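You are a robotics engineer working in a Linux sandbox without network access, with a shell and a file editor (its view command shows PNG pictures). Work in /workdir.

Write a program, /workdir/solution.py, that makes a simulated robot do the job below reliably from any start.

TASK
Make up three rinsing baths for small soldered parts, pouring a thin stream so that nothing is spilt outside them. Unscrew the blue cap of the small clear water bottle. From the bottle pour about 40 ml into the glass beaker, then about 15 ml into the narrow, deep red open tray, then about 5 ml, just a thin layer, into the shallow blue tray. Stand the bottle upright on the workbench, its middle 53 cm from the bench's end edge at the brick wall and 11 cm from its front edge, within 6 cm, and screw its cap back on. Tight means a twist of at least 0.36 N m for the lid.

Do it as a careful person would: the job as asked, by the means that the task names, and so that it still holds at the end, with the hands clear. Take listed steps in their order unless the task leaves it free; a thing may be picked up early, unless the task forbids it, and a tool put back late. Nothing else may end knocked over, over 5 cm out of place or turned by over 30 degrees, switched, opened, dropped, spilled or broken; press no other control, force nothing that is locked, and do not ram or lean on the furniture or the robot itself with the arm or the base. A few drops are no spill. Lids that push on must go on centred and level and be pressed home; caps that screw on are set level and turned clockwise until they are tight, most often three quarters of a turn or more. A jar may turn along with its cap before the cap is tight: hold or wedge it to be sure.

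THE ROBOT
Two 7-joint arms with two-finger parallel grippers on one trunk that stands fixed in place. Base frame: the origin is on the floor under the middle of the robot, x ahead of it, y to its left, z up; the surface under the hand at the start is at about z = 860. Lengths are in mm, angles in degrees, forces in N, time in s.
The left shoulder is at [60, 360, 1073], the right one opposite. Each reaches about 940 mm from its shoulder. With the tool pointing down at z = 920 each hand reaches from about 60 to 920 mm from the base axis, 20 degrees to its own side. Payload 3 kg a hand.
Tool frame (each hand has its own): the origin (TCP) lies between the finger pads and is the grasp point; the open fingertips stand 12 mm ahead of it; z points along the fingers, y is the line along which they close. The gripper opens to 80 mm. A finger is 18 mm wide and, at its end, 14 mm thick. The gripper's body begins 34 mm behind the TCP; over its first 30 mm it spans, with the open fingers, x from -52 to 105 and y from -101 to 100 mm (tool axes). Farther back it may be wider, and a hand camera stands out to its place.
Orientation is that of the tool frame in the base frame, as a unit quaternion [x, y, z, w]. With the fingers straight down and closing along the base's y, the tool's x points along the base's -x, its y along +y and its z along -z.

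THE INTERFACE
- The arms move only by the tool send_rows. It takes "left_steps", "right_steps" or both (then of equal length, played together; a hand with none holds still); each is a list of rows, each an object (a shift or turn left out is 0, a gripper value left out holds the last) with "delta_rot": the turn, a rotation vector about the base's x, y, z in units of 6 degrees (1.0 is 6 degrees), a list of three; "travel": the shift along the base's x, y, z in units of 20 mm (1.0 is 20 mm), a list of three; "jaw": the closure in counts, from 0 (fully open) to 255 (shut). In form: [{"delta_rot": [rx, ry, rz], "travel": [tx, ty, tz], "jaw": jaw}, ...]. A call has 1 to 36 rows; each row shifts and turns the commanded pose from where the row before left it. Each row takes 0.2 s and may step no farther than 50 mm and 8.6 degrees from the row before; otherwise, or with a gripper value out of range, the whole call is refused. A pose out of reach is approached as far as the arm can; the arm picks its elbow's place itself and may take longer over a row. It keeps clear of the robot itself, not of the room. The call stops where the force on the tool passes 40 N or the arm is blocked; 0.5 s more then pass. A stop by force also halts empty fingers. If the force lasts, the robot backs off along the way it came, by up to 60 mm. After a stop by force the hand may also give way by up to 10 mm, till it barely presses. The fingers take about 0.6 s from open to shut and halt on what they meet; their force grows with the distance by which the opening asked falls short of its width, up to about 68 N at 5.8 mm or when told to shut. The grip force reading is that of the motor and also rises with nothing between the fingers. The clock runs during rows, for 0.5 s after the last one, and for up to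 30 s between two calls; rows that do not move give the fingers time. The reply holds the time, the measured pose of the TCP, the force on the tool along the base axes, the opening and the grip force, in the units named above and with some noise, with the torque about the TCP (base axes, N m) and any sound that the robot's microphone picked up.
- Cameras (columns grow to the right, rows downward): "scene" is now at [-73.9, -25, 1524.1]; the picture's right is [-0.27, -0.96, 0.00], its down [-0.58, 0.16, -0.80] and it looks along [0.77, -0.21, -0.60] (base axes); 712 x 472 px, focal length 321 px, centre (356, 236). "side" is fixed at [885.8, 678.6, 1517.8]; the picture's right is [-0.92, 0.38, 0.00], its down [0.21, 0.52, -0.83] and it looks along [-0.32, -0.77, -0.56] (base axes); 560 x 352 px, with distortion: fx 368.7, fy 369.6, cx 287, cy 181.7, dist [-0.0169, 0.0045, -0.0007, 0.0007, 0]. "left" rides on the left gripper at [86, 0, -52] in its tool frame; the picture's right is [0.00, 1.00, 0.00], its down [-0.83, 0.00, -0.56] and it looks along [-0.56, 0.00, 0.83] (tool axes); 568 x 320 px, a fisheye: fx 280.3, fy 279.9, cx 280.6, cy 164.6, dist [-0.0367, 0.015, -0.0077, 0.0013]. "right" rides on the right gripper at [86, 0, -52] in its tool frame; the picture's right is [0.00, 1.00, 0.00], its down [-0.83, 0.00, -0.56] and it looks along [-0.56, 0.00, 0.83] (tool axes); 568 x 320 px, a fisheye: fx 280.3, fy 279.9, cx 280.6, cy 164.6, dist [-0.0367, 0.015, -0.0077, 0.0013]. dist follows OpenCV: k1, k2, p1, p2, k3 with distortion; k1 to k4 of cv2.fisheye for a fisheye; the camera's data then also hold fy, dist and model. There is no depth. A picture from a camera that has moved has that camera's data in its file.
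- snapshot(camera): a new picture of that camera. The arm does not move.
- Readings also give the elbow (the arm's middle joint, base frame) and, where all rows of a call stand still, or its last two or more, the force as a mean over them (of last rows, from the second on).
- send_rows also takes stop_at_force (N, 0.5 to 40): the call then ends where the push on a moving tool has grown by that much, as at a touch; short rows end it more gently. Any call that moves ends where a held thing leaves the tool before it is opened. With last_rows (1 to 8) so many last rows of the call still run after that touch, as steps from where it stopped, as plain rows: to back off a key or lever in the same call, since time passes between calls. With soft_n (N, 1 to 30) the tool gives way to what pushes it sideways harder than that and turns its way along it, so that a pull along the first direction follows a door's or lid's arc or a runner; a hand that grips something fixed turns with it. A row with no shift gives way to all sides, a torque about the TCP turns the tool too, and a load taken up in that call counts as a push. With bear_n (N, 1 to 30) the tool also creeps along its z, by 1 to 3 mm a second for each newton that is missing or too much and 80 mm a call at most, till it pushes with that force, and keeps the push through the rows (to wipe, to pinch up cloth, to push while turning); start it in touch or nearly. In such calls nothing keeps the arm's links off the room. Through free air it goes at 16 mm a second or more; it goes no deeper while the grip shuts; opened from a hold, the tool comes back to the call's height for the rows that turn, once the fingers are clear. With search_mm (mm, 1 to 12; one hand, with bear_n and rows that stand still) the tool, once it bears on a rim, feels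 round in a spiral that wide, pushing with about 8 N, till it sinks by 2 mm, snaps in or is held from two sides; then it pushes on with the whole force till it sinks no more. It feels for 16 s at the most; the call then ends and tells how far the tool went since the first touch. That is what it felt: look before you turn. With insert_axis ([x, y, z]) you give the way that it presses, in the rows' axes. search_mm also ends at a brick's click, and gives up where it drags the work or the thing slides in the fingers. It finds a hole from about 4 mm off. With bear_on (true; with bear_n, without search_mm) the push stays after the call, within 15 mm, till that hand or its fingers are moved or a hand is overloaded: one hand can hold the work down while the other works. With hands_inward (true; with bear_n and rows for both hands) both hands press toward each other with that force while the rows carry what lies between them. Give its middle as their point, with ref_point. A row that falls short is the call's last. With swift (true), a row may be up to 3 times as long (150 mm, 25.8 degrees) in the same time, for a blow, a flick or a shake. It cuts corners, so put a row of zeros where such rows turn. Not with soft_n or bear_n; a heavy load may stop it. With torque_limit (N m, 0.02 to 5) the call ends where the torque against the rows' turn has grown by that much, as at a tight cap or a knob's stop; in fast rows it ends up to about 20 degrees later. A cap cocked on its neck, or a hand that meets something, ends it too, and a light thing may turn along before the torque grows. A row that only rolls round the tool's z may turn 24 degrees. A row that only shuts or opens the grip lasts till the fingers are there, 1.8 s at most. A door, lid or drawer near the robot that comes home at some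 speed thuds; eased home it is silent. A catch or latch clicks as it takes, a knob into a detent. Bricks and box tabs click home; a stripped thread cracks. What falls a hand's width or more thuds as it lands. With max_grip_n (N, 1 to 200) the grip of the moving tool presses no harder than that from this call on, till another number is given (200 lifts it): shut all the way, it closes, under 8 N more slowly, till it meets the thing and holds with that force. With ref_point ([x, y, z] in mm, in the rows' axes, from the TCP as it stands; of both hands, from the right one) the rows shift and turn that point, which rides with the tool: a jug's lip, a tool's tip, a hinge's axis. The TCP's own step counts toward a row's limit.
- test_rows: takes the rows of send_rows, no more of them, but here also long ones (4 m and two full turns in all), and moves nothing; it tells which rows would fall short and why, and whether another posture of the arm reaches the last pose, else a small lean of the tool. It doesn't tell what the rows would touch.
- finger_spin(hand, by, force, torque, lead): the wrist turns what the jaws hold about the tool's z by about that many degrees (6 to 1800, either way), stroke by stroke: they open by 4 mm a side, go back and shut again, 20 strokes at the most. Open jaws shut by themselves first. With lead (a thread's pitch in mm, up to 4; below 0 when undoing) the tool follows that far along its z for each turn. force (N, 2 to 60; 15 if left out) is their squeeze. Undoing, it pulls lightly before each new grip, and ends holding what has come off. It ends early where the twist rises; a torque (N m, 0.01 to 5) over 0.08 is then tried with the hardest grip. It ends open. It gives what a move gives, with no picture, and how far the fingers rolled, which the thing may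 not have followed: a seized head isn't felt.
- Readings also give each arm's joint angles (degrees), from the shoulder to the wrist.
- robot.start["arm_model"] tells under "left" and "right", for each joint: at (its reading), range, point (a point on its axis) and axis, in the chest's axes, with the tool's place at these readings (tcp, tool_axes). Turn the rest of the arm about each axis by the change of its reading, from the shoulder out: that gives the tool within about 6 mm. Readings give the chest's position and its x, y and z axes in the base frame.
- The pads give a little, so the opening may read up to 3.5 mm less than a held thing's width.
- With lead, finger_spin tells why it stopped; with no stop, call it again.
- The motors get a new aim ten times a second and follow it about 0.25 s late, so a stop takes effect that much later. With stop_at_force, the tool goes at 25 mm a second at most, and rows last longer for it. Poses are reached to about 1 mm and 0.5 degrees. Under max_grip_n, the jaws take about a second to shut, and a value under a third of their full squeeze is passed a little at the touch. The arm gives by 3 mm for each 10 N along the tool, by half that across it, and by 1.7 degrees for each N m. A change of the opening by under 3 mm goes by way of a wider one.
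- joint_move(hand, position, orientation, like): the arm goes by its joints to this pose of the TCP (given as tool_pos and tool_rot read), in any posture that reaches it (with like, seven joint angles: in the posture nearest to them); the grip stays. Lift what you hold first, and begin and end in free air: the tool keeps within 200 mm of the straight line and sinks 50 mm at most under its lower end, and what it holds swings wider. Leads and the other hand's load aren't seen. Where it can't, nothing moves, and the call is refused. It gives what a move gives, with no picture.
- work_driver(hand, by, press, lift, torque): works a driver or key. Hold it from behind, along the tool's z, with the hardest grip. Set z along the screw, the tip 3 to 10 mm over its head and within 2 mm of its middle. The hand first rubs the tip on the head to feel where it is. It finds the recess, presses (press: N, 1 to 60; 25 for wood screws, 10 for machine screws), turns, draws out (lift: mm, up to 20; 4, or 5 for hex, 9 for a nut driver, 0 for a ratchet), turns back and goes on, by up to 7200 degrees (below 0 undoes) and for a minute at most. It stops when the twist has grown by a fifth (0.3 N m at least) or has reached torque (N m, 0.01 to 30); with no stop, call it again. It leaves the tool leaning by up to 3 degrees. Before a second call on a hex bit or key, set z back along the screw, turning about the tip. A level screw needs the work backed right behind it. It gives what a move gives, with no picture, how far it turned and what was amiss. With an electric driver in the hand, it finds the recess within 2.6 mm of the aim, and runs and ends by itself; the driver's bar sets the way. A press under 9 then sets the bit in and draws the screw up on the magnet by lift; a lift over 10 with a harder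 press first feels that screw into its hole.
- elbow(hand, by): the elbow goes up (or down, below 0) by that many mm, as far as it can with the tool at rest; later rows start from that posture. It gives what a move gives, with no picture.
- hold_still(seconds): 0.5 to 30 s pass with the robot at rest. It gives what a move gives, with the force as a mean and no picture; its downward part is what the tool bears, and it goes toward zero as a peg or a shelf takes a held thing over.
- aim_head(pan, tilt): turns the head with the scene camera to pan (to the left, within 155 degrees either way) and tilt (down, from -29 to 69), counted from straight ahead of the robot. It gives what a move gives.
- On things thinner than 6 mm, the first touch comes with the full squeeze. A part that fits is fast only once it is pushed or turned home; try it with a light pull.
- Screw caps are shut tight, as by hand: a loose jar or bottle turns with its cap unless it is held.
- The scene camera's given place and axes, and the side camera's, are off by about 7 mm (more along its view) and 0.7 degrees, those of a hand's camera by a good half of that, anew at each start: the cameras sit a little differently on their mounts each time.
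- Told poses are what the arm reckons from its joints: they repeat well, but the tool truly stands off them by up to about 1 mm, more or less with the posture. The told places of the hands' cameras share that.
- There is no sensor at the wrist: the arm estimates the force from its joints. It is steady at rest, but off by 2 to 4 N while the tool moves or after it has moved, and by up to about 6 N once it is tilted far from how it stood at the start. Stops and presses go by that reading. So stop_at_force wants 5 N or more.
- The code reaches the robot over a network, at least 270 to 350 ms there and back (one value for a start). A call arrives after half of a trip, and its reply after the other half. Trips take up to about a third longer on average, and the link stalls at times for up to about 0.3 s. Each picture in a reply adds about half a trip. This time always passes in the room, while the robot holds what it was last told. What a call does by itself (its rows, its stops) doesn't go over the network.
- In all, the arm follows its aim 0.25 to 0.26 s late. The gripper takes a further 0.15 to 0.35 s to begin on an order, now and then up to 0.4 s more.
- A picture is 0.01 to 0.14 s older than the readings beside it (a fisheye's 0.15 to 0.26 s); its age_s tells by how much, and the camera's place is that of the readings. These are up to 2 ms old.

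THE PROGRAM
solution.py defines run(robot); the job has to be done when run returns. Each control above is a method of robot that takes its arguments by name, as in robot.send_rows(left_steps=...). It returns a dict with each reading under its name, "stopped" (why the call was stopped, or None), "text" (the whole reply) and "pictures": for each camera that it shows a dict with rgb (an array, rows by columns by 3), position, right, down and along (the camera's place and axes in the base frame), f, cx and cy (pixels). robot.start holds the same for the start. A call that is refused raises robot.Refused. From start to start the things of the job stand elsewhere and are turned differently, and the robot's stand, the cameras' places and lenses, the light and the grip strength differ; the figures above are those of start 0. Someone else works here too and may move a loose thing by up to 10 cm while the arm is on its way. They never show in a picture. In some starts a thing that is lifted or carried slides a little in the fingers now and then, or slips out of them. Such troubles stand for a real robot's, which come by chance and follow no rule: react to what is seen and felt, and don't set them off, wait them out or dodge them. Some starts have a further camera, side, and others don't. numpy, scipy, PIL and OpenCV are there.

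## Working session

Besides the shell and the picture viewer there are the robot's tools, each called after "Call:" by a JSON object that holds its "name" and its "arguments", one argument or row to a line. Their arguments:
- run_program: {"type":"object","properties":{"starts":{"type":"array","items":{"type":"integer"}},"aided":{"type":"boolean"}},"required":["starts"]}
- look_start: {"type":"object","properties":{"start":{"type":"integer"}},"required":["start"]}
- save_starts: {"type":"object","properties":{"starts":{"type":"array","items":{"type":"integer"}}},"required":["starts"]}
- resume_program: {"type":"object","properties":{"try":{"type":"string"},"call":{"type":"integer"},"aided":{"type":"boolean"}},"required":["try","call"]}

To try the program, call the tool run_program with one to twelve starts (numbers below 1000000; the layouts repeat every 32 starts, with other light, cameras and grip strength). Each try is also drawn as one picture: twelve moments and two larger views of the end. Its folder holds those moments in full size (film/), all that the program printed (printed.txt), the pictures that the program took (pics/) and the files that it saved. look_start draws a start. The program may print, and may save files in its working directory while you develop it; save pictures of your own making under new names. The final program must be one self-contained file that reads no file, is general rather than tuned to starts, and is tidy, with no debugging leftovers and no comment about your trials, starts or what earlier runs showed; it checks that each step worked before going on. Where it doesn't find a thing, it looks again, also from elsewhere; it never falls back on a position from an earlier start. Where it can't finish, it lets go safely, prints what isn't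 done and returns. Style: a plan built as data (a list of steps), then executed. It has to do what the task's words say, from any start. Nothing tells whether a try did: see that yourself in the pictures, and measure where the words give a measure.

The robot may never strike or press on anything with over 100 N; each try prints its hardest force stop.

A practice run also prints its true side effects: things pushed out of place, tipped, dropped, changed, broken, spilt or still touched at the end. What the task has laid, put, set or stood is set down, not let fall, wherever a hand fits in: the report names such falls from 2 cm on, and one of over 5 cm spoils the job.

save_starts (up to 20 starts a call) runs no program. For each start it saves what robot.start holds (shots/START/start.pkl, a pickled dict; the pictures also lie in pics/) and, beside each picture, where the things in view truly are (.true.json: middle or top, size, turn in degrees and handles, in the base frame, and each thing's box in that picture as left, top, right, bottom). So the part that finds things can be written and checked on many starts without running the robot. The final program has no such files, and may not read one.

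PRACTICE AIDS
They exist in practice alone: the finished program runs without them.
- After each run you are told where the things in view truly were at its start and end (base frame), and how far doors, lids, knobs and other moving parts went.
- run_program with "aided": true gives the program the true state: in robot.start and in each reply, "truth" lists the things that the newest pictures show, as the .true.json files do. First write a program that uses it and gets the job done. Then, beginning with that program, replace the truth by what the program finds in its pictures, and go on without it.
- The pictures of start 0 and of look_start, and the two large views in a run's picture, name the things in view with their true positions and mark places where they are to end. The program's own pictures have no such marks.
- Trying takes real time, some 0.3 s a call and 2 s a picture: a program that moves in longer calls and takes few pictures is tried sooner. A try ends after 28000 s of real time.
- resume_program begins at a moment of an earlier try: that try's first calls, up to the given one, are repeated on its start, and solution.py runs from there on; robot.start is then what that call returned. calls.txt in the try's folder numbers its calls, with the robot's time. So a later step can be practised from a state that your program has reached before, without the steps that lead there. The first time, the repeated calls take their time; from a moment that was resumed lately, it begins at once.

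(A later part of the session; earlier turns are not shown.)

```bash
cd /workdir; for r in runs/036_*; do echo "$(basename $r) strokes $(grep -c torque_limit $r/log.txt) $(grep torque_limit $r/log.txt | sed -E 's/.*0.7\} \[[^,]*, [^,]*, ([0-9.]*)\].*J \[[^]]*, ([-0-9.]*)\] *(stopped in row [0-9]*)?.*/\1\/\2 \3/' | tr '\n' ' ') $(grep shows_cap $r/log.txt | tail -1 | awk '{print $4}') none: $(grep -cE 'find_ring None' $r/log.txt) $(grep -cE 'find_level None|find_mount None|fell short|heard|sound' $r/log.txt)"; done; python3 dev/false.py 036; awk '$1>=155 && $1<=208' runs/036_start67/log.txt | grep -vE "find_thing" | cut -c1-125
```

```text
036_start65 strokes 4 1013.9/-15.0  1011.4/-15.0  1011.6/-14.0  1013.0/63.0 stopped in row 4  True none: 0 0
036_start66 strokes 4 1013.7/-13.0  1011.6/-13.0  1011.8/-12.0  1012.4/56.0 stopped in row 7  True none: 0 0
036_start67 strokes 4 1013.1/-9.0  1011.5/-10.0  1011.5/-10.0  1012.5/58.0 stopped in row 6  True none: 0 0
036_start68 strokes 4 1013.3/-18.0  1011.5/-18.0  1011.6/-17.0  1012.5/54.0 stopped in row 5  True none: 0 0
036_start69 strokes 4 1012.7/-4.0  1011.8/-4.0  1011.5/-4.0  1013.0/70.0 stopped in row 5  True none: 1 0
036_start70 strokes 4 1012.7/-13.0  1011.5/-14.0  1011.5/-13.0  1012.9/66.0 stopped in row 4  True none: 2 1
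036_start71 strokes 4 1013.4/-8.0  1011.8/-9.0  1011.0/-8.0  1012.1/64.0 stopped in row 6  True none: 2 0
036_start72 strokes 4 1013.0/-4.0  1011.4/-4.0  1011.8/-4.0  1013.4/72.0 stopped in row 4  True none: 0 0
036_start73 strokes 4 1013.3/-6.0  1011.3/-7.0  1011.5/-6.0  1013.2/66.0 stopped in row 5  True none: 0 0
036_start74 strokes 4 1013.6/-10.0  1011.4/-10.0  1012.2/-9.0  1013.0/55.0 stopped in row 8  True none: 0 0
036_start75 strokes 4 1014.0/-8.0  1011.7/-9.0  1011.6/-9.0  1012.8/67.0 stopped in row 4  True none: 4 0
036_start76 strokes 4 1013.3/-16.0  1011.4/-16.0  1011.6/-15.0  1012.7/54.0 stopped in row 6  True none: 1 0
{'beaker': 154, 'red tray': 265, 'blue tray': 208, 'bottle': 140, 'cap': 134}
 155  340.4 snapshot right 
 155  340.4   find_ring ([700.7, 26.1, 991.4], [67.6, 0.61, 0.44])
 155  340.4   shows_cap False
 155  340.4 STEP 8 set the cap on the bottle
 156  346.1 l 18  [660.3, 497.8, 925.4] F [-0.1, 0.4, -0.7] M [-0.1, 0.23, -0.13] w 60.3 0.1 J [-5.0, 22.0, -9.0, 112.0, 5.0,
 157  346.1 snapshot left 
 158  349.2 l 6  [659.3, 498.3, 876.1] F [1.2, 0.7, 2.5] M [-0.18, 0.17, -0.15] w 60.3 0.1 J [-5.0, 26.0, -8.0, 113.0, 6.0, 4
 159  351.4 l 1 {'max_grip_n': 55.0} [659.2, 498.2, 876.3] F [1.2, 0.9, 2.4] M [-0.18, 0.26, -0.21] w 28.4 48.7 J [-5.0, 26.0
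 160  351.4 snapshot left 
 161  354.1 l 7  [659.4, 498.1, 1060.8] F [0.1, -0.4, -2.3] M [0.02, 0.08, -0.24] w 28.4 49.3 J [-4.0, 12.0, -9.0, 104.0, 2.0
 162  357.9 l 14  [700.4, 27.4, 1055.7] F [-1.2, 1.2, -1.2] M [-0.14, -0.02, -0.24] w 28.4 48.7 J [24.0, 33.0, 4.0, 73.0, -2.
 163  357.9 snapshot left 
 163  357.9   find_ring ([700.6, 25.6, 991.3], [1.16, -0.55, 63.68])
 163  357.9   find_neck ([700.6, 25.6], 0, 0.7)
 164  360.3 l 5  [699.9, 26.3, 1028.0] F [1.3, -1.0, -0.3] M [0.08, 0.17, -0.05] w 28.4 48.7 J [24.0, 34.0, 4.0, 76.0, -3.0, 
 165  361.3 l 1  [700.6, 25.0, 1029.0] F [0.3, -0.3, 0.0] M [-0.03, 0.09, -0.18] w 28.1 46.9 J [25.0, 34.0, 4.0, 76.0, -3.0, 
 166  362.3 l 1  [700.6, 25.5, 1028.8] F [-0.3, 0.2, -2.8] M [-0.07, 0.0, -0.14] w 28.1 46.9 J [24.0, 34.0, 4.0, 76.0, -2.0, 
 167  363.3 l 1  [700.5, 25.3, 1028.7] F [-0.3, -0.2, -1.1] M [0.05, 0.03, -0.1] w 28.1 47.2 J [25.0, 34.0, 4.0, 76.0, -3.0, 
 168  365.1 l 10 {'stop_at_force': 6.0} [700.8, 25.3, 1027.2] F [0.4, -0.4, -1.0] M [0.02, 0.06, -0.07] w 28.1 47.1 J [25.0, 
 169  372.6 l 3 {'bear_n': 10, 'search_mm': 5} [701.6, 27.3, 1017.8] F [0.4, 0.2, -1.6] M [-0.1, 0.22, -0.15] w 28.1 47.0 J [
 170  375.0 hold_still  
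 171  379.6 l 18  [659.7, 498.8, 889.6] F [0.6, 2.0, -0.7] M [-0.18, 0.2, -0.06] w 28.1 47.1 J [-8.0, 25.0, -5.0, 113.0, 3.0,
 172  381.9 l 10 {'stop_at_force': 6.0} [660.0, 499.1, 879.5] F [0.9, -0.7, 0.5] M [0.07, 0.22, -0.13] w 28.1 47.7 J [-8.0, 2
 173  384.1 l 5  [659.3, 498.7, 949.2] F [0.2, 0.5, -1.6] M [-0.07, 0.09, -0.16] w 50.2 0.0 J [-8.0, 19.0, -5.0, 111.0, 2.0, 
 174  384.1 snapshot left 
 175  389.1 l 16  [428.9, 459.9, 1229.7] F [2.2, -0.1, -1.4] M [0.03, 0.34, -0.26] w 50.2 0.0 J [-2.0, -32.0, -10.0, 126.0, -
 176  389.1 snapshot right 
 176  389.1   find_ring ([700.6, 26.6, 991.9], [68.07, 0.32, 0.37])
 177  391.3 r 1  [699.8, 27.2, 923.6] F [0.6, 1.2, -1.6] M [0.24, -0.1, -0.03] w 61.5 0.0 J [18.0, 42.0, 24.0, 106.0, -143.0,
 178  392.7 r 1 {'max_grip_n': 50.0} [699.8, 27.2, 923.6] F [0.4, 1.7, -1.4] M [0.19, 0.02, -0.16] w 53.6 48.7 J [18.0, 42.0,
 179  392.7 snapshot right 
 179  392.7   find_ring ([700.4, 26.6, 991.4], [67.58, 0.41, 0.17])
 179  392.7   shows_cap False
 180  394.6 l 1  [429.3, 459.8, 1229.5] F [1.4, 1.0, -1.1] M [-0.15, 0.25, -0.25] w 64.1 0.0 J [-2.0, -32.0, -10.0, 126.0, -5
 181  396.1 r 1  [699.8, 27.2, 923.6] F [0.7, 1.8, -0.7] M [0.17, 0.12, -0.15] w 61.5 0.0 J [18.0, 42.0, 24.0, 106.0, -143.0,
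 182  397.5 r 1  [699.8, 27.2, 923.6] F [0.2, 1.7, -0.6] M [0.12, 0.13, -0.14] w 79.5 0.1 J [18.0, 42.0, 24.0, 106.0, -143.0,
 183  397.5 snapshot right 
 183  397.5   find_ring ([700.5, 26.5, 991.3], [67.5, 0.43, 0.26])
 184  400.9 r 10  [604.4, 26.3, 1074.9] F [-1.2, 1.7, -4.3] M [0.12, -0.31, -0.3] w 79.5 0.1 J [17.0, 14.0, 29.0, 124.0, -128
 185  405.3 r 18  [429.3, -459.8, 1229.8] F [1.5, 0.2, 2.0] M [0.1, 0.19, 0.3] w 79.5 0.1 J [3.0, -32.0, -13.0, 126.0, -7.0, 
 185  405.3 STEP 7 stand the bottle at its place
 186  410.5 r 18  [603.6, 26.1, 1075.4] F [-0.3, 3.2, -4.0] M [-0.01, -0.41, -0.29] w 79.5 0.0 J [15.0, 14.0, 32.0, 124.0, -1
 187  410.5 snapshot right 
 187  410.5   find_ring ([700.5, 26.9, 991.3], [-84.44, -1.26, 96.85])
 187  410.5   find_neck ([700.5, 26.9], 0, 1.1)
 188  413.3 r 5  [604.1, 25.4, 965.0] F [1.5, 2.6, -2.4] M [0.2, -0.19, -0.14] w 79.5 0.0 J [17.0, 28.0, 30.0, 124.0, -136.0,
 189  413.3 snapshot right 
 190  417.1 r 7  [688.0, 27.9, 923.0] F [-0.8, 2.2, -2.9] M [0.2, -0.37, -0.18] w 79.5 0.2 J [17.0, 41.0, 25.0, 108.0, -143.0
 191  417.1 snapshot right 
 191  417.1   find_ring ([700.0, 26.8, 991.5], [68.1, 0.67, 11.49])
 192  419.4 r 4  [697.7, 26.9, 923.4] F [0.1, 2.7, -5.3] M [0.16, -0.54, -0.22] w 79.5 0.0 J [17.0, 42.0, 25.0, 107.0, -144.0
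 193  420.4 r 1  [699.1, 27.1, 923.4] F [-0.2, 3.0, -3.8] M [-0.07, -0.29, -0.04] w 79.5 0.0 J [17.0, 42.0, 24.0, 106.0, -144
 194  421.4 r 1  [700.1, 27.2, 922.1] F [0.4, 2.0, -3.6] M [0.01, -0.23, -0.28] w 79.5 0.0 J [17.0, 42.0, 24.0, 106.0, -144.0
 195  423.4 r 1 {'max_grip_n': 50.0} [700.1, 27.2, 922.4] F [0.3, 2.6, -3.7] M [0.18, -0.23, -0.36] w 53.6 49.8 J [17.0, 42.0
 196  423.4 snapshot right 
 196  423.4   find_ring ([700.0, 26.4, 991.5], [68.86, 0.13, -0.33])
 196  423.4   shows_cap False
 196  423.4 STEP 8 set the cap on the bottle
 197  428.8 l 18  [661.1, 499.7, 926.3] F [1.3, 1.4, 0.0] M [-0.1, 0.22, -0.23] w 60.3 0.0 J [-8.0, 22.0, -5.0, 112.0, 3.0, 4
 198  428.8 snapshot left 
 199  432.0 l 6  [659.4, 499.8, 875.5] F [-0.4, -0.4, -1.6] M [0.05, 0.1, -0.16] w 60.3 0.0 J [-8.0, 26.0, -5.0, 113.0, 3.0, 
 200  434.6 l 1 {'max_grip_n': 55.0} [659.5, 499.7, 875.7] F [0.3, -0.8, -1.7] M [0.09, 0.19, -0.22] w 28.4 48.8 J [-8.0, 26.
 201  434.6 snapshot left 
 202  437.3 l 7  [658.8, 500.0, 1059.8] F [1.5, 0.7, -2.9] M [-0.16, 0.25, -0.32] w 28.4 48.5 J [-8.0, 12.0, -6.0, 104.0, 1.0
 203  440.9 l 14  [699.9, 26.9, 1055.9] F [1.0, 1.3, -1.7] M [-0.27, 0.31, -0.15] w 28.4 48.3 J [22.0, 33.0, 7.0, 73.0, -4.0,
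 204  440.9 snapshot left 
 204  440.9   find_ring ([700.2, 25.3, 991.3], [0.9, -0.55, 63.56])
 204  440.9   find_neck ([700.2, 25.3], 0, 0.7)
 205  443.3 l 5  [700.3, 25.9, 1027.8] F [0.3, 1.8, 1.4] M [-0.29, 0.21, -0.07] w 28.4 49.3 J [22.0, 34.0, 7.0, 76.0, -4.0, 7
 206  444.3 l 1  [700.0, 24.9, 1028.4] F [1.2, 1.7, 0.0] M [-0.26, 0.33, -0.12] w 28.4 48.7 J [22.0, 34.0, 7.0, 76.0, -4.0, 7
 207  446.2 l 10 {'stop_at_force': 6.0} [700.0, 24.7, 1023.7] F [2.2, 1.7, -0.2] M [-0.29, 0.38, -0.14] w 28.4 49.2 J [22.0, 
 208  453.5 l 3 {'bear_n': 10, 'search_mm': 5} [698.9, 26.5, 1014.1] F [1.1, 0.3, -0.7] M [-0.12, 0.15, -0.16] w 28.4 48.8 J 
 208  453.5 STEP 9 screw the cap tight
```

```bash
cd /workdir && ls && wc -l src/*.py
```

```text
build.py
dev
mont.py
pics
runs
sh.py
shots
solution.py
src
src_bak_024
src_bak_025
src_bak_034
start0
summ.py
t1.py
v
  307 src/p1_core.py
  487 src/p2_vision.py
  232 src/p3_plan.py
  670 src/p4_job.py
 1696 total
## 00:11 run 034 (dev build): 39,40,41,42,43,45,46,47 all ok
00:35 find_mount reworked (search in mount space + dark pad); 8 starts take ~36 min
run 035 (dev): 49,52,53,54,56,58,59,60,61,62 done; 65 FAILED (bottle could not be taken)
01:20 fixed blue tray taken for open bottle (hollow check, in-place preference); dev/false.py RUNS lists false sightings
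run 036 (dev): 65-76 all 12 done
```

```bash
cd /workdir && cat src/p4_job.py
```

```text
# ---------------------------------------------------------------- the job

BOTTLE_FORCE, CAP_FORCE = 50.0, 55.0
TIGHT = 0.7                                            # N m, with the wrist's own friction
BOTTLE_WIDTH, CAP_WIDTH = 54.5, 28.7                   # as the opening reads
SIGHT = np.array([[0.9, 0, 0.43], [0, 1, 0], [-0.43, 0, 0.9]])   # across and along the view of the held ring
PLAY = np.array([0.4, 2.0, 2.5])                       # how far the ring may shift in each of these ways
STROKE = 88.0
SURE = 5.0                                             # the most doubt in a place that is acted on


class Job:
    """The steps of the job, and the state that they hand on to each other."""

    def __init__(self, robot):
        self.link = Link(robot)
        self.left, self.right = self.arms = Arm(self.link, "left"), Arm(self.link, "right")
        self.place = None
        self.capped = True
        self.cap_held = False
        self.holder = None                             # the arm that has the bottle
        self.ring = np.array([RING_Z - GRIP_HEIGHT, 0, 0])   # in the holder's tool frame
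        self.gripped = self.ring                       # where the ring was when the grip was new
        self.lean = 0.0                                # of the bottle in the fingers, in degrees
        self.volume = None
        self.gauged = False                            # the volume is read, not reckoned
        self.gauge_poses = []
        self.gauge_offset = {arm: 0.0 for arm in self.arms}
        self.readiness = Readiness()
        self.volume_before = {}
        self.hidden = Counter()                        # how often the bottle has hidden a bath

    # ---- finding things

    def note(self, view, wanted=None, hint=None):
        """Takes in what a picture shows. Tells whether the wanted thing is in it."""
        things, found = self.place.things, False
        if self.holder and np.linalg.norm(view.tool[0] - self.holder.frame[0]) < 5:
            bottle = self.ring + (BOTTLE - RING_Z * UP) @ LEVEL
            view = view.without(bottle[BOTTLE[:, 2] <= RING_Z], bottle[BOTTLE[:, 2] > RING_Z - 1])
        names = ["beaker", "red tray", "blue tray"]
        names += ["bottle"] * (self.holder is None) + ["cap"] * (not self.capped and not self.cap_held)
        for name in names:
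            known = things.get(name)
            seen = find_thing(view, name, self.place.bench, WORK_ZONE, known)
            if name == wanted == "bottle" and (known or hint) and not seen:
                seen = find_neck(view, (known or hint).xy)
            if not seen:
                continue
            sure = name == wanted and seen.doubt < SURE
            if (sure or not known or seen.doubt < known.doubt
                    or seen.doubt < 3 and 20 < np.linalg.norm(seen.xy - known.xy) < 130):
                things[name] = seen
            found |= sure
        return found

    def search(self, name):
        """Looks for a thing at one spot after another with a free hand, beginning where it seemed to be."""
        bench, near = self.place.bench, GOAL
        spots = list(grid((120, 300), np.arange(150, 1001, 170)).reshape(-1, 2))
        followed = []
        while spots:
            hint = self.place.things.pop(name, None)
            if hint and all(np.linalg.norm(hint.xy - xy) > 40 for xy in followed):
                followed.append(hint.xy)
                near = bench.local(hint.xy)
                spots.append(near)
            spots.sort(key=lambda spot: -np.linalg.norm(spot - near))
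            target = bench.point(spots.pop(), 240)
            arm = max((a for a in self.arms if a is not self.holder), key=lambda a: a.side * target[1])
            bearing = arm.bearing(target)
            pose = Pose(target - 170 * yaw(bearing)[:, 0], bearing + 180 * arm.side, 105)
            self.make_way(arm)
            crowded = self.holder and np.linalg.norm(pose.place - self.holder.at.place) < 270
            if arm.slack(pose) > SCANT and not crowded:
                arm.go(*self.way_out(arm), pose)
                if self.note(arm.look(), name, hint):
                    return
        raise Failed(f"the {name} was not found")

    def where(self, name):
        known = self.place.things.get(name)
        if not known or known.doubt >= SURE:
            self.search(name)
        return self.place.things[name].xy

    def survey(self):
        """Finds the bench, the cameras' true places on the hands, and the things."""
        pictures = {arm: [self.link.robot.start["pictures"][arm.name]] for arm in self.arms}

        def look_from(arm, place):
            arm.go(Pose(place, 180 * arm.side, 90))
            pictures[arm].append(arm.look().picture)

        def views():
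            return [View(picture, arm.mount) for arm in self.arms for picture in pictures[arm]]

        for x in (400, 480, None):
            bench = find_bench(views())
            if bench:
                break
            if x is None:
                raise Failed("the bench was not found")
            for arm in self.arms:
                look_from(arm, (x, 260 * arm.side, 1200))
        for arm, near, far in ((self.left, 900, 720), (self.right, 430, 300)):
            self.make_way(arm)
            look_from(arm, bench.point((-144, near), 190))
            look_from(arm, bench.point((50, far), 270))
            for shift in (70, -70, None):
                mount = find_mount(pictures[arm])
                if mount is not None:
                    arm.mount = mount
                if mount is not None or shift is None:
                    break
                look_from(arm, bench.point((-160, near + shift), TRAVEL))
        self.place = Workplace(find_bench(views()) or bench)
        for view in views():
            self.note(view)
        for name in ("bottle", "beaker", "red tray", "blue tray"):
            self.where(name)

    # ---- moving about

    def withdraw(self, arm):
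        """Takes a hand that does not hold the bottle away to its place of rest."""
        if arm.at is not arm.rest:
            arm.go(*self.way_out(arm), arm.rest)
            arm.square_up()

    def way_out(self, arm):
        """Back from whatever is between the open fingers, and up."""
        at = arm.at
        if at.angles[1] < 45 and at.height < TRAVEL - 15:
            bottle = self.place.things.get("bottle")
            if bottle and np.linalg.norm(at.place[:2] - bottle.xy) < 40:
                return [before(at), before(at).raised_to(TRAVEL)]
        return [at.raised_to(TRAVEL - 15)]

    def make_way(self, arm):
        """Takes the other hand out of this one's way, unless it holds the bottle on the bench."""
        other = self.left if arm is self.right else self.right
        if other is not self.holder:
            if other.at.height < 320:
                self.withdraw(other)
        elif "bottle" not in self.place.things and other.at is not other.aside:
            other.go(other.at.raised_to(TRAVEL), other.aside, mm=35, degrees=6)

    # ---- handling the bottle

    def hold(self, arm):
        """Gets the bottle into this hand."""
        if self.holder is arm:
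            return
        if self.holder:
            self.stand(self.place.bottle_spot(self.arms, self.left))
            self.release()
        for outward in (31, 31, 55, 55, 79, 31):
            grasp = self.place.side_grasp(arm, self.where("bottle"), outward).pose
            if grasp is None:
                self.fetch(self.place.bottle_spot([arm], self.left))
            elif self.close_in(arm, grasp):
                return
        raise Failed("the bottle could not be taken")

    def close_in(self, arm, grasp):
        """Goes to the bottle, looking at it on the way, and grips it if it is still there."""
        self.make_way(arm)
        path = self.way_out(arm)
        for height in (TRAVEL, before(grasp).height):
            arm.go(*path, before(grasp).at_height(height), opening=80 if arm.opening < 78 else None)
            path = []
            if not self.note(arm.look(), "bottle"):
                self.search("bottle")
                return False
            shift = self.where("bottle") - grasp.place[:2]
            if np.linalg.norm(shift) > 12:
                return False
            if height == TRAVEL:
                grasp = grasp.shifted((*shift, 0))
        arm.go(grasp.backed(12), mm=20)
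        ring = find_ring(arm.look(), on_bench(grasp.place, RING_Z), UP, 9)
        if ring is None:
            arm.go(*self.way_out(arm))
            self.search("bottle")
            return False
        arm.settle(Pose(on_bench(ring, GRIP_HEIGHT), *grasp.angles))
        return self.shut_on_bottle(arm)

    def shut_on_bottle(self, arm):
        """Grips the bottle that stands between the open fingers. Tells whether it is there."""
        self.holder = None
        arm.grip(BOTTLE_FORCE)
        if not arm.holds(BOTTLE_WIDTH):
            arm.open()
            return False
        self.holder, self.gauge_poses, self.readiness = arm, [], Readiness()
        self.ring = self.gripped = np.array([RING_Z - arm.height, 0, 0])
        self.place.things["bottle"] = Sighting(arm.frame[0][:2], 0.0, 1.0)
        view = arm.look()
        self.lean = math.degrees(math.asin(view.tool[1][2, 2]))
        if self.find_held(view):
            self.gripped = self.ring
        self.capped = shows_cap(view, self.ring, 10)
        return True

    def find_held(self, view):
        """Finds the bottle's ring in the holding hand's picture. Tells whether it did."""
        place, rot = view.tool
        for lower, spread in ((0, 4), (0, 14), (24, 14)):
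            ring = find_ring(view, place + rot @ (self.ring - (lower, 0, 0)), rot[:, 0], spread)
            if ring is not None:
                self.ring = (ring - place) @ rot
                return True
        return False

    def has_slid(self, view, share=1.0):
        found = self.find_held(view)
        return not found or (np.abs(SIGHT @ (self.ring - self.gripped)) > share * PLAY).any()

    def check_bottle(self):
        if not self.holder.holds(BOTTLE_WIDTH):
            raise Failed("the bottle is not between the fingers")

    def lift(self):
        """Raises the bottle straight up from the bench, and checks that it has come along."""
        if "bottle" in self.place.things:
            self.holder.go(self.holder.at.raised_to(TRAVEL))
        self.check_bottle()
        self.place.things.pop("bottle", None)

    def stand(self, xy):
        """Stands the held bottle there, and keeps hold of it."""
        arm = self.holder
        grasp = self.place.side_grasp(arm, xy).pose
        self.lift()
        arm.go(arm.at.raised_to(TRAVEL), grasp.at_height(TRAVEL))
        room = 10 if self.find_held(arm.look()) else 70
        self.check_bottle()
        arm.go(grasp.at_height(RING_Z - self.ring[0] + room), mm=30)
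        self.place.things["bottle"] = Sighting(arm.at.carry(self.ring)[:2], 0.0, 1.0)
        if not arm.lower(room + 10):
            raise Failed("the bottle did not meet the bench")

    def release(self):
        """Lets go of the standing bottle, stripping it off first if it clings to a finger."""
        arm, self.holder = self.holder, None
        for tries_left in (3, 2, 1, 0):
            arm.open(62)
            arm.open()
            view = arm.look()
            place, rot = view.tool
            ring = find_ring(view, on_bench(place, RING_Z), UP, 16, standing=True)
            if not tries_left or ring is not None and abs((ring - place) @ rot[:, 1] - self.ring[1]) < 6:
                break
            arm.grip(5)
            arm.go(arm.at.at_height(GRIP_HEIGHT - 7), mm=2)
        arm.go(*self.way_out(arm), mm=30)

    def regrip(self):
        """Stands a bottle that has slid in the fingers, so that it can be taken afresh."""
        arm = self.holder
        self.stand(self.place.bottle_spot([arm], self.left))
        self.release()
        self.hold(arm)

    def reach_down(self, name, height, arms):
        """Brings an open hand down round a thing's top, looking at it on the way."""
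        for _ in range(4):
            xy = self.where(name)
            arm = max(arms, key=lambda a: a.slack(Pose(on_bench(xy, height), 0, 90)))
            pose = self.place.top_grasp(arm, name, xy, height, self.holder).pose
            if pose is None:
                raise Failed(f"no hand gets at the {name}")
            self.make_way(arm)
            arm.go(*self.way_out(arm), pose.raised_to(TRAVEL - 15), pose.shifted(50 * UP), opening=60)
            if not self.note(arm.look(), name):
                self.search(name)
            elif np.linalg.norm(self.where(name) - xy) < 10:
                pose = Pose(on_bench(self.where(name), height), *pose.angles)
                arm.go(pose.shifted(25 * UP), pose, mm=15)
                arm.settle(pose)
                return arm
        raise Failed(f"the {name} could not be reached")

    def fetch(self, xy):
        """Takes the bottle by its top from where no hand gets at its side, and stands it there."""
        arm = self.reach_down("bottle", 148, self.arms)
        if arm.grip(CAP_FORCE) < 20:
            raise Failed("the bottle's top was missed")
        way = np.vstack([on_bench(point) + BOTTLE for point in np.linspace(self.where("bottle"), xy, 20)])
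        rise = next((h for h in (25, 45) if self.place.room(way + (h - 10) * UP, "bottle") > 10), 120)
        arm.go(arm.at.shifted(rise * UP), mm=20)
        if arm.opening < 20:
            raise Failed("the bottle did not come up with the hand")
        end = Pose(on_bench(xy, 148), *arm.at.angles)
        arm.go(end.shifted(rise * UP), end.shifted(16 * UP), mm=20)
        self.place.things["bottle"] = Sighting(xy, 0.0, 3.0)
        if not arm.lower(24):
            raise Failed("the bottle did not meet the bench")
        arm.open()

    def take_bottle(self):
        """Ends with the right hand holding the bottle on the bench, where the left one gets at its cap."""
        self.hold(self.right)
        standing = self.place.things.get("bottle")
        if not standing or self.cap_reach(standing.xy) < 20:
            self.stand(self.place.bottle_spot([self.right], self.left))
            if self.has_slid(self.right.look()):
                self.release()
                self.hold(self.right)

    # ---- the cap

    def cap_reach(self, xy):
        return self.left.slack(above_bottle(xy, 0, raised=45))

    def on_cap(self, turned, raised=0.0):
        place, rot = self.right.frame
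        return above_bottle(place + rot @ (self.ring * (1, 0, 1)), self.right.at.angles[0], turned, raised)

    def come_over_bottle(self, turned, **options):
        over = self.on_cap(turned, 45)
        self.left.go(self.left.at.raised_to(TRAVEL - 15), over.shifted((-50, 100, 50)), over, **options)

    def come_round_cap(self, turned):
        self.come_over_bottle(turned, opening=44)
        self.left.go(self.on_cap(turned), mm=15)

    def turn_cap_hand(self, degrees, rise=0.0, opening=None):
        self.left.go(self.left.at.turned(degrees).shifted(rise * UP), degrees=16, swift=True, opening=opening)

    def grip_cap(self):
        self.left.grip(CAP_FORCE)
        self.check_cap()

    def check_cap(self):
        if not self.left.holds(CAP_WIDTH):
            raise Failed("the cap is not between the fingers")

    def unscrew(self):
        if not self.capped:
            return
        arm = self.left
        self.come_round_cap(-STROKE / 2)
        for stroke in range(1, 13):
            self.grip_cap()
            self.turn_cap_hand(STROKE, rise=0.7 if stroke <= 4 else 0.0)
            seated = arm.at
            if stroke >= 4 and not arm.follow(seated.shifted(9 * UP), mm=3, stop_at_force=8):
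                self.capped, self.cap_held = False, True
                arm.go(arm.at.shifted(36 * UP), mm=15)
                self.check_cap()
                return
            if arm.at is not seated:
                arm.go(seated, mm=3)
            self.turn_cap_hand(-STROKE, opening=42)
        raise Failed("the cap does not come off")

    def lay_cap_aside(self):
        arm = self.left
        if self.cap_held:
            xy = self.place.cap_spot(arm, self.holder)
            pose = self.place.top_grasp(arm, "cap", xy, CAP_GRIP, self.holder).pose
            arm.go(arm.at.raised_to(TRAVEL - 15), pose.at_height(TRAVEL - 15), pose.shifted(14 * UP))
            self.cap_held = False
            self.place.things["cap"] = Sighting(xy, 0.0, 3.0)
            if not arm.lower(22):
                raise Failed("the cap did not meet the bench")
            arm.go(arm.at.shifted(70 * UP), opening=50)
            if not self.note(arm.look(), "cap"):
                self.search("cap")
        self.where("cap")
        self.withdraw(arm)
        if self.holder and self.has_slid(self.holder.look(), 0.3):
            self.holder.open(62)
            self.shut_on_bottle(self.holder)

    def pick_up_cap(self):
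        """Returns which pixels of the left hand's picture the cap covers."""
        arm = self.reach_down("cap", CAP_GRIP, [self.left])
        self.grip_cap()
        covered = cap_pixels(arm.look())
        self.cap_held = True
        arm.go(arm.at.raised_to(TRAVEL - 15))
        self.check_cap()
        del self.place.things["cap"]
        return covered

    def set_cap_on(self):
        if self.capped:
            return
        arm = self.left
        covered = self.pick_up_cap()
        self.come_over_bottle(STROKE / 2)
        view = arm.look()
        self.check_cap()
        if (view.tint("blue")[covered] < 0.06).mean() > 0.03:
            raise Failed("the cap has slid in the fingers")
        pose = self.on_cap(STROKE / 2, 18)
        neck = find_neck(view, pose.place[:2], 4)
        if neck:
            pose = Pose(on_bench(neck.xy, pose.height), *pose.angles)
        arm.go(pose, mm=10)
        arm.settle(pose, mm=0.6)
        if not arm.lower(22):
            raise Failed("the cap did not meet the bottle")
        if arm.height > self.on_cap(0, 7).height:
            arm.send([arm.aim] * 3, bear_n=10, search_mm=5)
            arm.take_stock()
        if arm.height > self.on_cap(0, 7).height:
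            raise Failed("the cap does not go over the neck")
        self.capped, self.cap_held = True, False

    def tighten(self):
        """Turns the cap till the twist rises, and looks whether it has come all the way down."""
        arm = self.left
        if not arm.holds(CAP_WIDTH):
            self.come_round_cap(STROKE / 2)
        for _ in range(10):
            self.grip_cap()
            start = arm.at
            stopped = arm.follow(start.turned(-STROKE).shifted(-2.5 * UP), degrees=4, torque_limit=TIGHT)
            if stopped:
                break
            arm.go(start.at_height(CAP_Z + CAP_GRIP + 2), degrees=16, swift=True, opening=42)
        arm.open(42)
        self.withdraw(arm)
        if "torque" not in (stopped or ""):
            raise Failed("the cap does not get tight")
        view = self.right.look()
        if self.find_held(view) and not shows_cap(view, self.ring, 5.8):
            self.unscrew()
            raise Failed("the cap has stuck on its way down")

    # ---- the baths

    def gauge(self):
        """Reads the water in the upright bottle, taking the bottle afresh if it has slid.

        Each grip reads a little differently, so one that finds the volume known is set by it."""
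        window = READABLE
        if self.volume:
            window = np.clip(self.volume / ML_PER_MM + EMPTY_LEVEL + np.array([-7, 7]), *READABLE)
        for _ in range(6):
            arm = self.holder
            self.gauge_poses = self.gauge_poses or self.place.gauge_poses(arm)
            self.lift()
            arm.go(self.gauge_poses[0], degrees=6)
            arm.square_up()
            self.link.wait(0.7)
            view = arm.look()
            if self.has_slid(view):
                self.regrip()
                continue
            place, rot = view.tool
            level = find_level(view, place + rot @ self.ring, rot @ pitch(-self.lean)[:, 0], *window)
            if level is not None:
                self.note(view)
                reading = (level - EMPTY_LEVEL) * ML_PER_MM
                if self.gauged:
                    self.gauge_offset[arm] = self.volume - reading
                self.volume, self.gauged = reading + self.gauge_offset[arm], True
                return
            self.gauge_poses, window = self.gauge_poses[3:], READABLE
        raise Failed("the water's level cannot be read")

    def spouts(self, bath, arms):
        """The ways in which these arms can pour into a bath, the best first."""
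        target, solids, choices = self.place.things[bath.name], self.place.solids("bottle"), []
        volume = (self.volume or 150) + self.readiness.extra
        for arm in arms:
            for outward, roll in grid(np.arange(-10, 100, 8), (0, -15, 15, -30, 30)).reshape(-1, 2):
                spout = Spout(arm, self.ring, bath, target.xy, volume, outward, roll)
                slack = min(map(arm.slack, spout.way_down()))
                if slack < SCANT:
                    continue
                points = spout.swept()
                gaps = sorted(solid.gap(points) for solid in solids)
                across = abs(math.sin(math.radians(spout.heading - target.angle))) * (bath.name == "red tray")
                if gaps[0] > 5:
                    choices.append(Choice(min(gaps[0], 12) + gaps[1] + min(slack, 60) / 2 - 10 * across
                                          - 0.5 * abs(roll) - 0.1 * abs(outward - 30)
                                          + 20 * (arm is self.holder), spout))
        return [choice.pose for choice in sorted(choices, key=lambda choice: -choice.merit)]

    def feasible(self, bath):
        """The best way of pouring that the holding arm can follow from where it is."""
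        for spout in self.spouts(bath, [self.holder])[:12]:
            if self.holder.can_follow(spout.lookouts()[0], *spout.way_down()):
                return spout
        raise Failed(f"the bottle cannot be brought to the {bath.name}")

    def come_over(self, bath):
        """Brings the bottle's lip over the bath, looking at both. None if either has shifted.

        A bath that the bottle hides at the last look has to be seen at its place from three sides."""
        arm = self.holder
        arm.square_up()
        spout = self.feasible(bath)
        expected, lookouts, hidden = self.where(bath.name), spout.lookouts(), self.hidden[bath.name]
        for pose in lookouts[hidden:] + lookouts[:hidden]:
            if arm.slack(pose) > SCANT:
                arm.go(pose, mm=35, degrees=6)
                if self.note(arm.look(), bath.name):
                    break
        else:
            self.search(bath.name)
            return None
        target = self.place.things[bath.name]
        if np.linalg.norm(target.xy - expected) > 12:
            self.hidden[bath.name] = 0
            return None
        spout.xy = spout.xy + target.xy - expected
        arm.go(spout.high(), spout.pose(CHECK_TILT), mm=25, degrees=3)
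        view = arm.look()
        slid = self.has_slid(view)
        if not slid and (shows_bath(view, bath.name, target, self.ring) or hidden == 2):
            return spout
        arm.go(spout.high(), mm=25, degrees=3)
        if slid:
            arm.go(self.gauge_poses[0], mm=35, degrees=6)
            self.regrip()
        else:
            self.hidden[bath.name] += 1
        return None

    def stream(self, spout, amount, flow):
        """Tips the bottle till so much has run out, and back."""
        arm = self.holder
        tilts = tipping(self.volume + self.readiness.extra, amount, flow) - self.lean
        arm.go(*map(spout.pose, np.linspace(CHECK_TILT, tilts[0], 8)), mm=10, degrees=2)
        self.volume, self.gauged = self.volume - amount, False
        poses = [spout.pose(tilt) for tilt in tilts]
        if arm.send([(pose.place, pose.rot) for pose in poses]):
            arm.take_stock()
            raise Failed("the arm was stopped while pouring")
        arm.at = poses[-1]
        arm.go(spout.pose(CHECK_TILT), spout.high(), mm=25, degrees=3)

    def fill(self, bath):
        """Pours, reads how much is gone from the bottle, and pours again while too little is."""
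        self.where(bath.name)
        ways = self.spouts(bath, self.arms)
        if not ways:
            raise Failed(f"no arm can pour into the {bath.name}")
        self.hold(ways[0].arm)
        for _ in range(14):
            self.make_way(self.holder)
            if not (self.gauged and self.gauge_poses):
                self.gauge()
            poured = self.volume_before.setdefault(bath.name, self.volume) - self.volume
            if poured > bath.amount - bath.tolerance:
                print(f"{poured:.1f} ml are in the {bath.name}.")
                return
            spout = self.come_over(bath)
            if spout:
                volume, readiness = self.volume, self.readiness
                amount = readiness.safe_amount(bath.amount - poured, bath)
                self.stream(spout, amount, bath.flow)
                self.gauge()
                readiness.learn(amount, volume - self.volume, bath.flow)
        raise Failed(f"the {bath.name} did not get its water")

    # ---- the end

    def goal_error(self, xy):
        return np.linalg.norm(self.place.bench.local(xy) - GOAL)

    def stand_at_goal(self):
        """Ends with the bottle standing at its place, held by the right hand."""
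        spot = None
        for _ in range(5):
            standing = self.place.things.get("bottle")
            if self.holder is self.right and standing:
                allowed = 55 if spot is not None and np.linalg.norm(standing.xy - spot) < 8 else 44
                if self.goal_error(standing.xy) < allowed and self.cap_reach(standing.xy) > 0:
                    return
            if self.holder:
                radii = (38, 50) if self.holder is self.right else (38, 160, 260)
                spot = self.place.bottle_spot({self.holder, self.right}, self.left, radii)
                self.stand(spot)
                self.release()
            self.hold(self.right)
        raise Failed("the bottle does not stand at its place")

    def let_go(self):
        """Lets go of the bottle, and looks whether the bottle has stayed at its place."""
        self.release()
        if not self.note(self.right.look(), "bottle"):
            self.search("bottle")
        for arm in self.arms:
            self.withdraw(arm)
        if self.goal_error(self.where("bottle")) > GOAL_RADIUS:
            raise Failed("the bottle is not at its place")

    # ---- when a step has gone wrong

    def recover(self):
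        """Puts down what the hands still hold, and takes them out of the way."""
        self.link.wait(1.5)
        for arm in self.arms:
            arm.take_stock()
        if self.holder and not self.holder.holds(BOTTLE_WIDTH):
            self.holder = None
        self.cap_held = self.cap_held and self.left.holds(CAP_WIDTH)
        if self.cap_held:
            self.lay_cap_aside()
        for arm in self.arms:
            if arm is not self.holder:
                if arm.opening > 10 and arm.reading("grasp_force") > 10:
                    arm.lower(arm.height - (58 if arm.at.angles[1] < 45 else 13))
                arm.open(min(arm.opening + 14, 80))
                self.withdraw(arm)
        arm = self.holder
        if arm:
            if arm.at.angles[1] > 5:
                heading, tilt, roll = arm.at.angles
                tipped_back = Pose(arm.at.place + 40 * UP * (tilt > 50), heading, min(tilt, 50), roll)
                arm.go(tipped_back, tipped_back.raised_to(TRAVEL), self.place.gauge_poses(arm)[0], mm=30)
            if "bottle" not in self.place.things or arm.height > RING_Z - self.ring[0] + 3:
                self.stand(self.place.bottle_spot([arm], self.left))
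            self.release()
            self.withdraw(arm)


# back: how many steps before this one are repeated when it has failed
Step = namedtuple("Step", "words action arguments back", defaults=[(), 0])
PLAN = [
    Step("find the bench and the things on it", Job.survey),
    Step("take hold of the bottle", Job.take_bottle),
    Step("unscrew the cap", Job.unscrew, back=1),
    Step("lay the cap aside", Job.lay_cap_aside, back=2),
    Step("pour 40 ml into the beaker", Job.fill, [Bath("beaker", 40, 1.6, 4.5, 115, 10)]),
    Step("pour 15 ml into the red tray", Job.fill, [Bath("red tray", 15, 1.0, 4.0, 32, 8)]),
    Step("pour 5 ml into the blue tray", Job.fill, [Bath("blue tray", 5, 0.7, 3.5, 26, 8)]),
    Step("stand the bottle at its place", Job.stand_at_goal),
    Step("set the cap on the bottle", Job.set_cap_on, back=1),
    Step("screw the cap tight", Job.tighten, back=2),
    Step("let go and clear the hands", Job.let_go, back=3),
]
ATTEMPTS = 5


def attempt(words, action, *arguments):
    try:
        action(*arguments)
    except Failed as failure:
        print(f"Could not {words}: {failure}.")
        return False
    return True


def run(robot):
    job = Job(robot)
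    index, failures = 0, Counter()
    while index < len(PLAN):
        step = PLAN[index]
        if attempt(step.words, step.action, job, *step.arguments):
            index += 1
            continue
        failures[index] += 1
        free = any(attempt("let go", job.recover) for _ in range(3))
        if not free or failures[index] == ATTEMPTS:
            print("Not done: " + "; ".join(rest.words for rest in PLAN[index:]) + ".")
            return
        index -= step.back
    print("Done.")
```

```bash
cd /workdir && ls runs | tail -30; for s in 70 71; do echo == $s; grep -nE "fell short|heard|find_mount None|find_ring None|find_level None|sound" runs/036*start$s/log.txt | cut -c1-300; cat runs/036*start$s/printed.txt | cut -c1-200 | tail -20; done
```

```text
034_start40
034_start41
034_start42
034_start43
034_start45
034_start46
034_start47
035_start49
035_start52
035_start53
035_start54
035_start56
035_start58
035_start59
035_start60
035_start61
035_start62
035_start65
036_start65
036_start66
036_start67
036_start68
036_start69
036_start70
036_start71
036_start72
036_start73
036_start74
036_start75
036_start76
== 70
78:  28   58.2   find_ring None
86:  30   65.1   find_ring None
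552: 251  542.2 l 14  [694.6, 318.5, 1082.8] F [1.2, -2.8, 1.2] M [0.09, 0.35, 0.22] w 0.0 19.0 J [10.0, 15.0, -8.0, 97.0, 2.0, 68.0, 23.0] stopped in row 7 (left hand): the held thing left the tool; the commanded pose is now the measured one [('heard', 'thud')]
130|271   pour 123.7-11.0 ready 0.0/3.5
134|277   gauge 111.1 shift [0.3, -0.47, 1.3]
38.4 ml are in the beaker.
159|325   gauge 111.1 shift [-0.03, -0.07, -0.37]
168|354   pour 111.1-10.8 ready 0.0/3.5
171|359   gauge 98.0 shift [-0.06, -0.3, -0.12]
181|387   pour 98.0-1.9 ready 3.3/1.6
184|392   gauge 94.9 shift [-0.08, -0.26, 0.29]
16.2 ml are in the red tray.
194|419   pour 94.9-4.1 ready 5.5/1.5
197|424   gauge 92.3 shift [-0.04, -0.24, 0.32]
207|450   pour 92.3-2.1 ready 3.6/1.4
210|454   gauge 90.7 shift [-0.01, -0.27, 0.37]
220|480   pour 90.7-0.9 ready 2.8/1.4
224|487   gauge 89.1 shift [0.11, -0.31, 0.53]
5.7 ml are in the blue tray.
Could not set the cap on the bottle: the left arm was stopped on its way: stopped in row 7 (left hand): the held thing left the tool; the commanded pose is now the measured one.
271|582   search ('cap',)
Done.
0:0/0s 1:9/16s 1:26/52s 2:52/107s 3:67/143s 4:76/162s 5:134/277s 6:184/392s 7:224/487s 8:244/525s 7:259/560s 8:269/578s 9:283/611s 10:297/652s end 303/664s real 2597s
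== 71
256: 128  260.1   find_ring None
257: 128  260.1   find_ring None
Could not pour 40 ml into the beaker: the bottle is not between the fingers.
65|133   gauge 150.0 shift [0.14, 0.01, 0.06]
73|158   pour 150.0-24.3 ready 0.0/3.5
76|164   gauge 123.2 shift [0.12, 0.01, -0.08]
84|186   pour 123.2-12.2 ready 2.7/1.6
106|219   regrip ()
Could not pour 40 ml into the beaker: the right arm was stopped on its way: stopped in row 6 (right hand): the held thing left the tool; the commanded pose is now the measured one.
147|288   regrip ()
151|294   gauge 110.6 shift [0.01, 0.0, -0.26]
39.3 ml are in the beaker.
159|317   pour 110.6-10.8 ready 0.0/3.5
162|322   gauge 98.0 shift [0.01, -0.02, -0.18]
170|343   pour 98.0-2.4 ready 2.7/1.6
173|347   gauge 96.0 shift [0.02, -0.04, -0.12]
14.7 ml are in the red tray.
181|368   pour 96.0-4.1 ready 2.1/1.5
185|375   gauge 91.2 shift [-0.02, -0.05, 0.05]
4.7 ml are in the blue tray.
Done.
0:0/0s 1:9/16s 2:19/38s 3:34/77s 4:44/94s 4:50/108s 4:113/235s 5:151/294s 6:173/347s 7:185/375s 8:204/403s 9:217/428s 10:231/472s end 238/487s real 2042s
```

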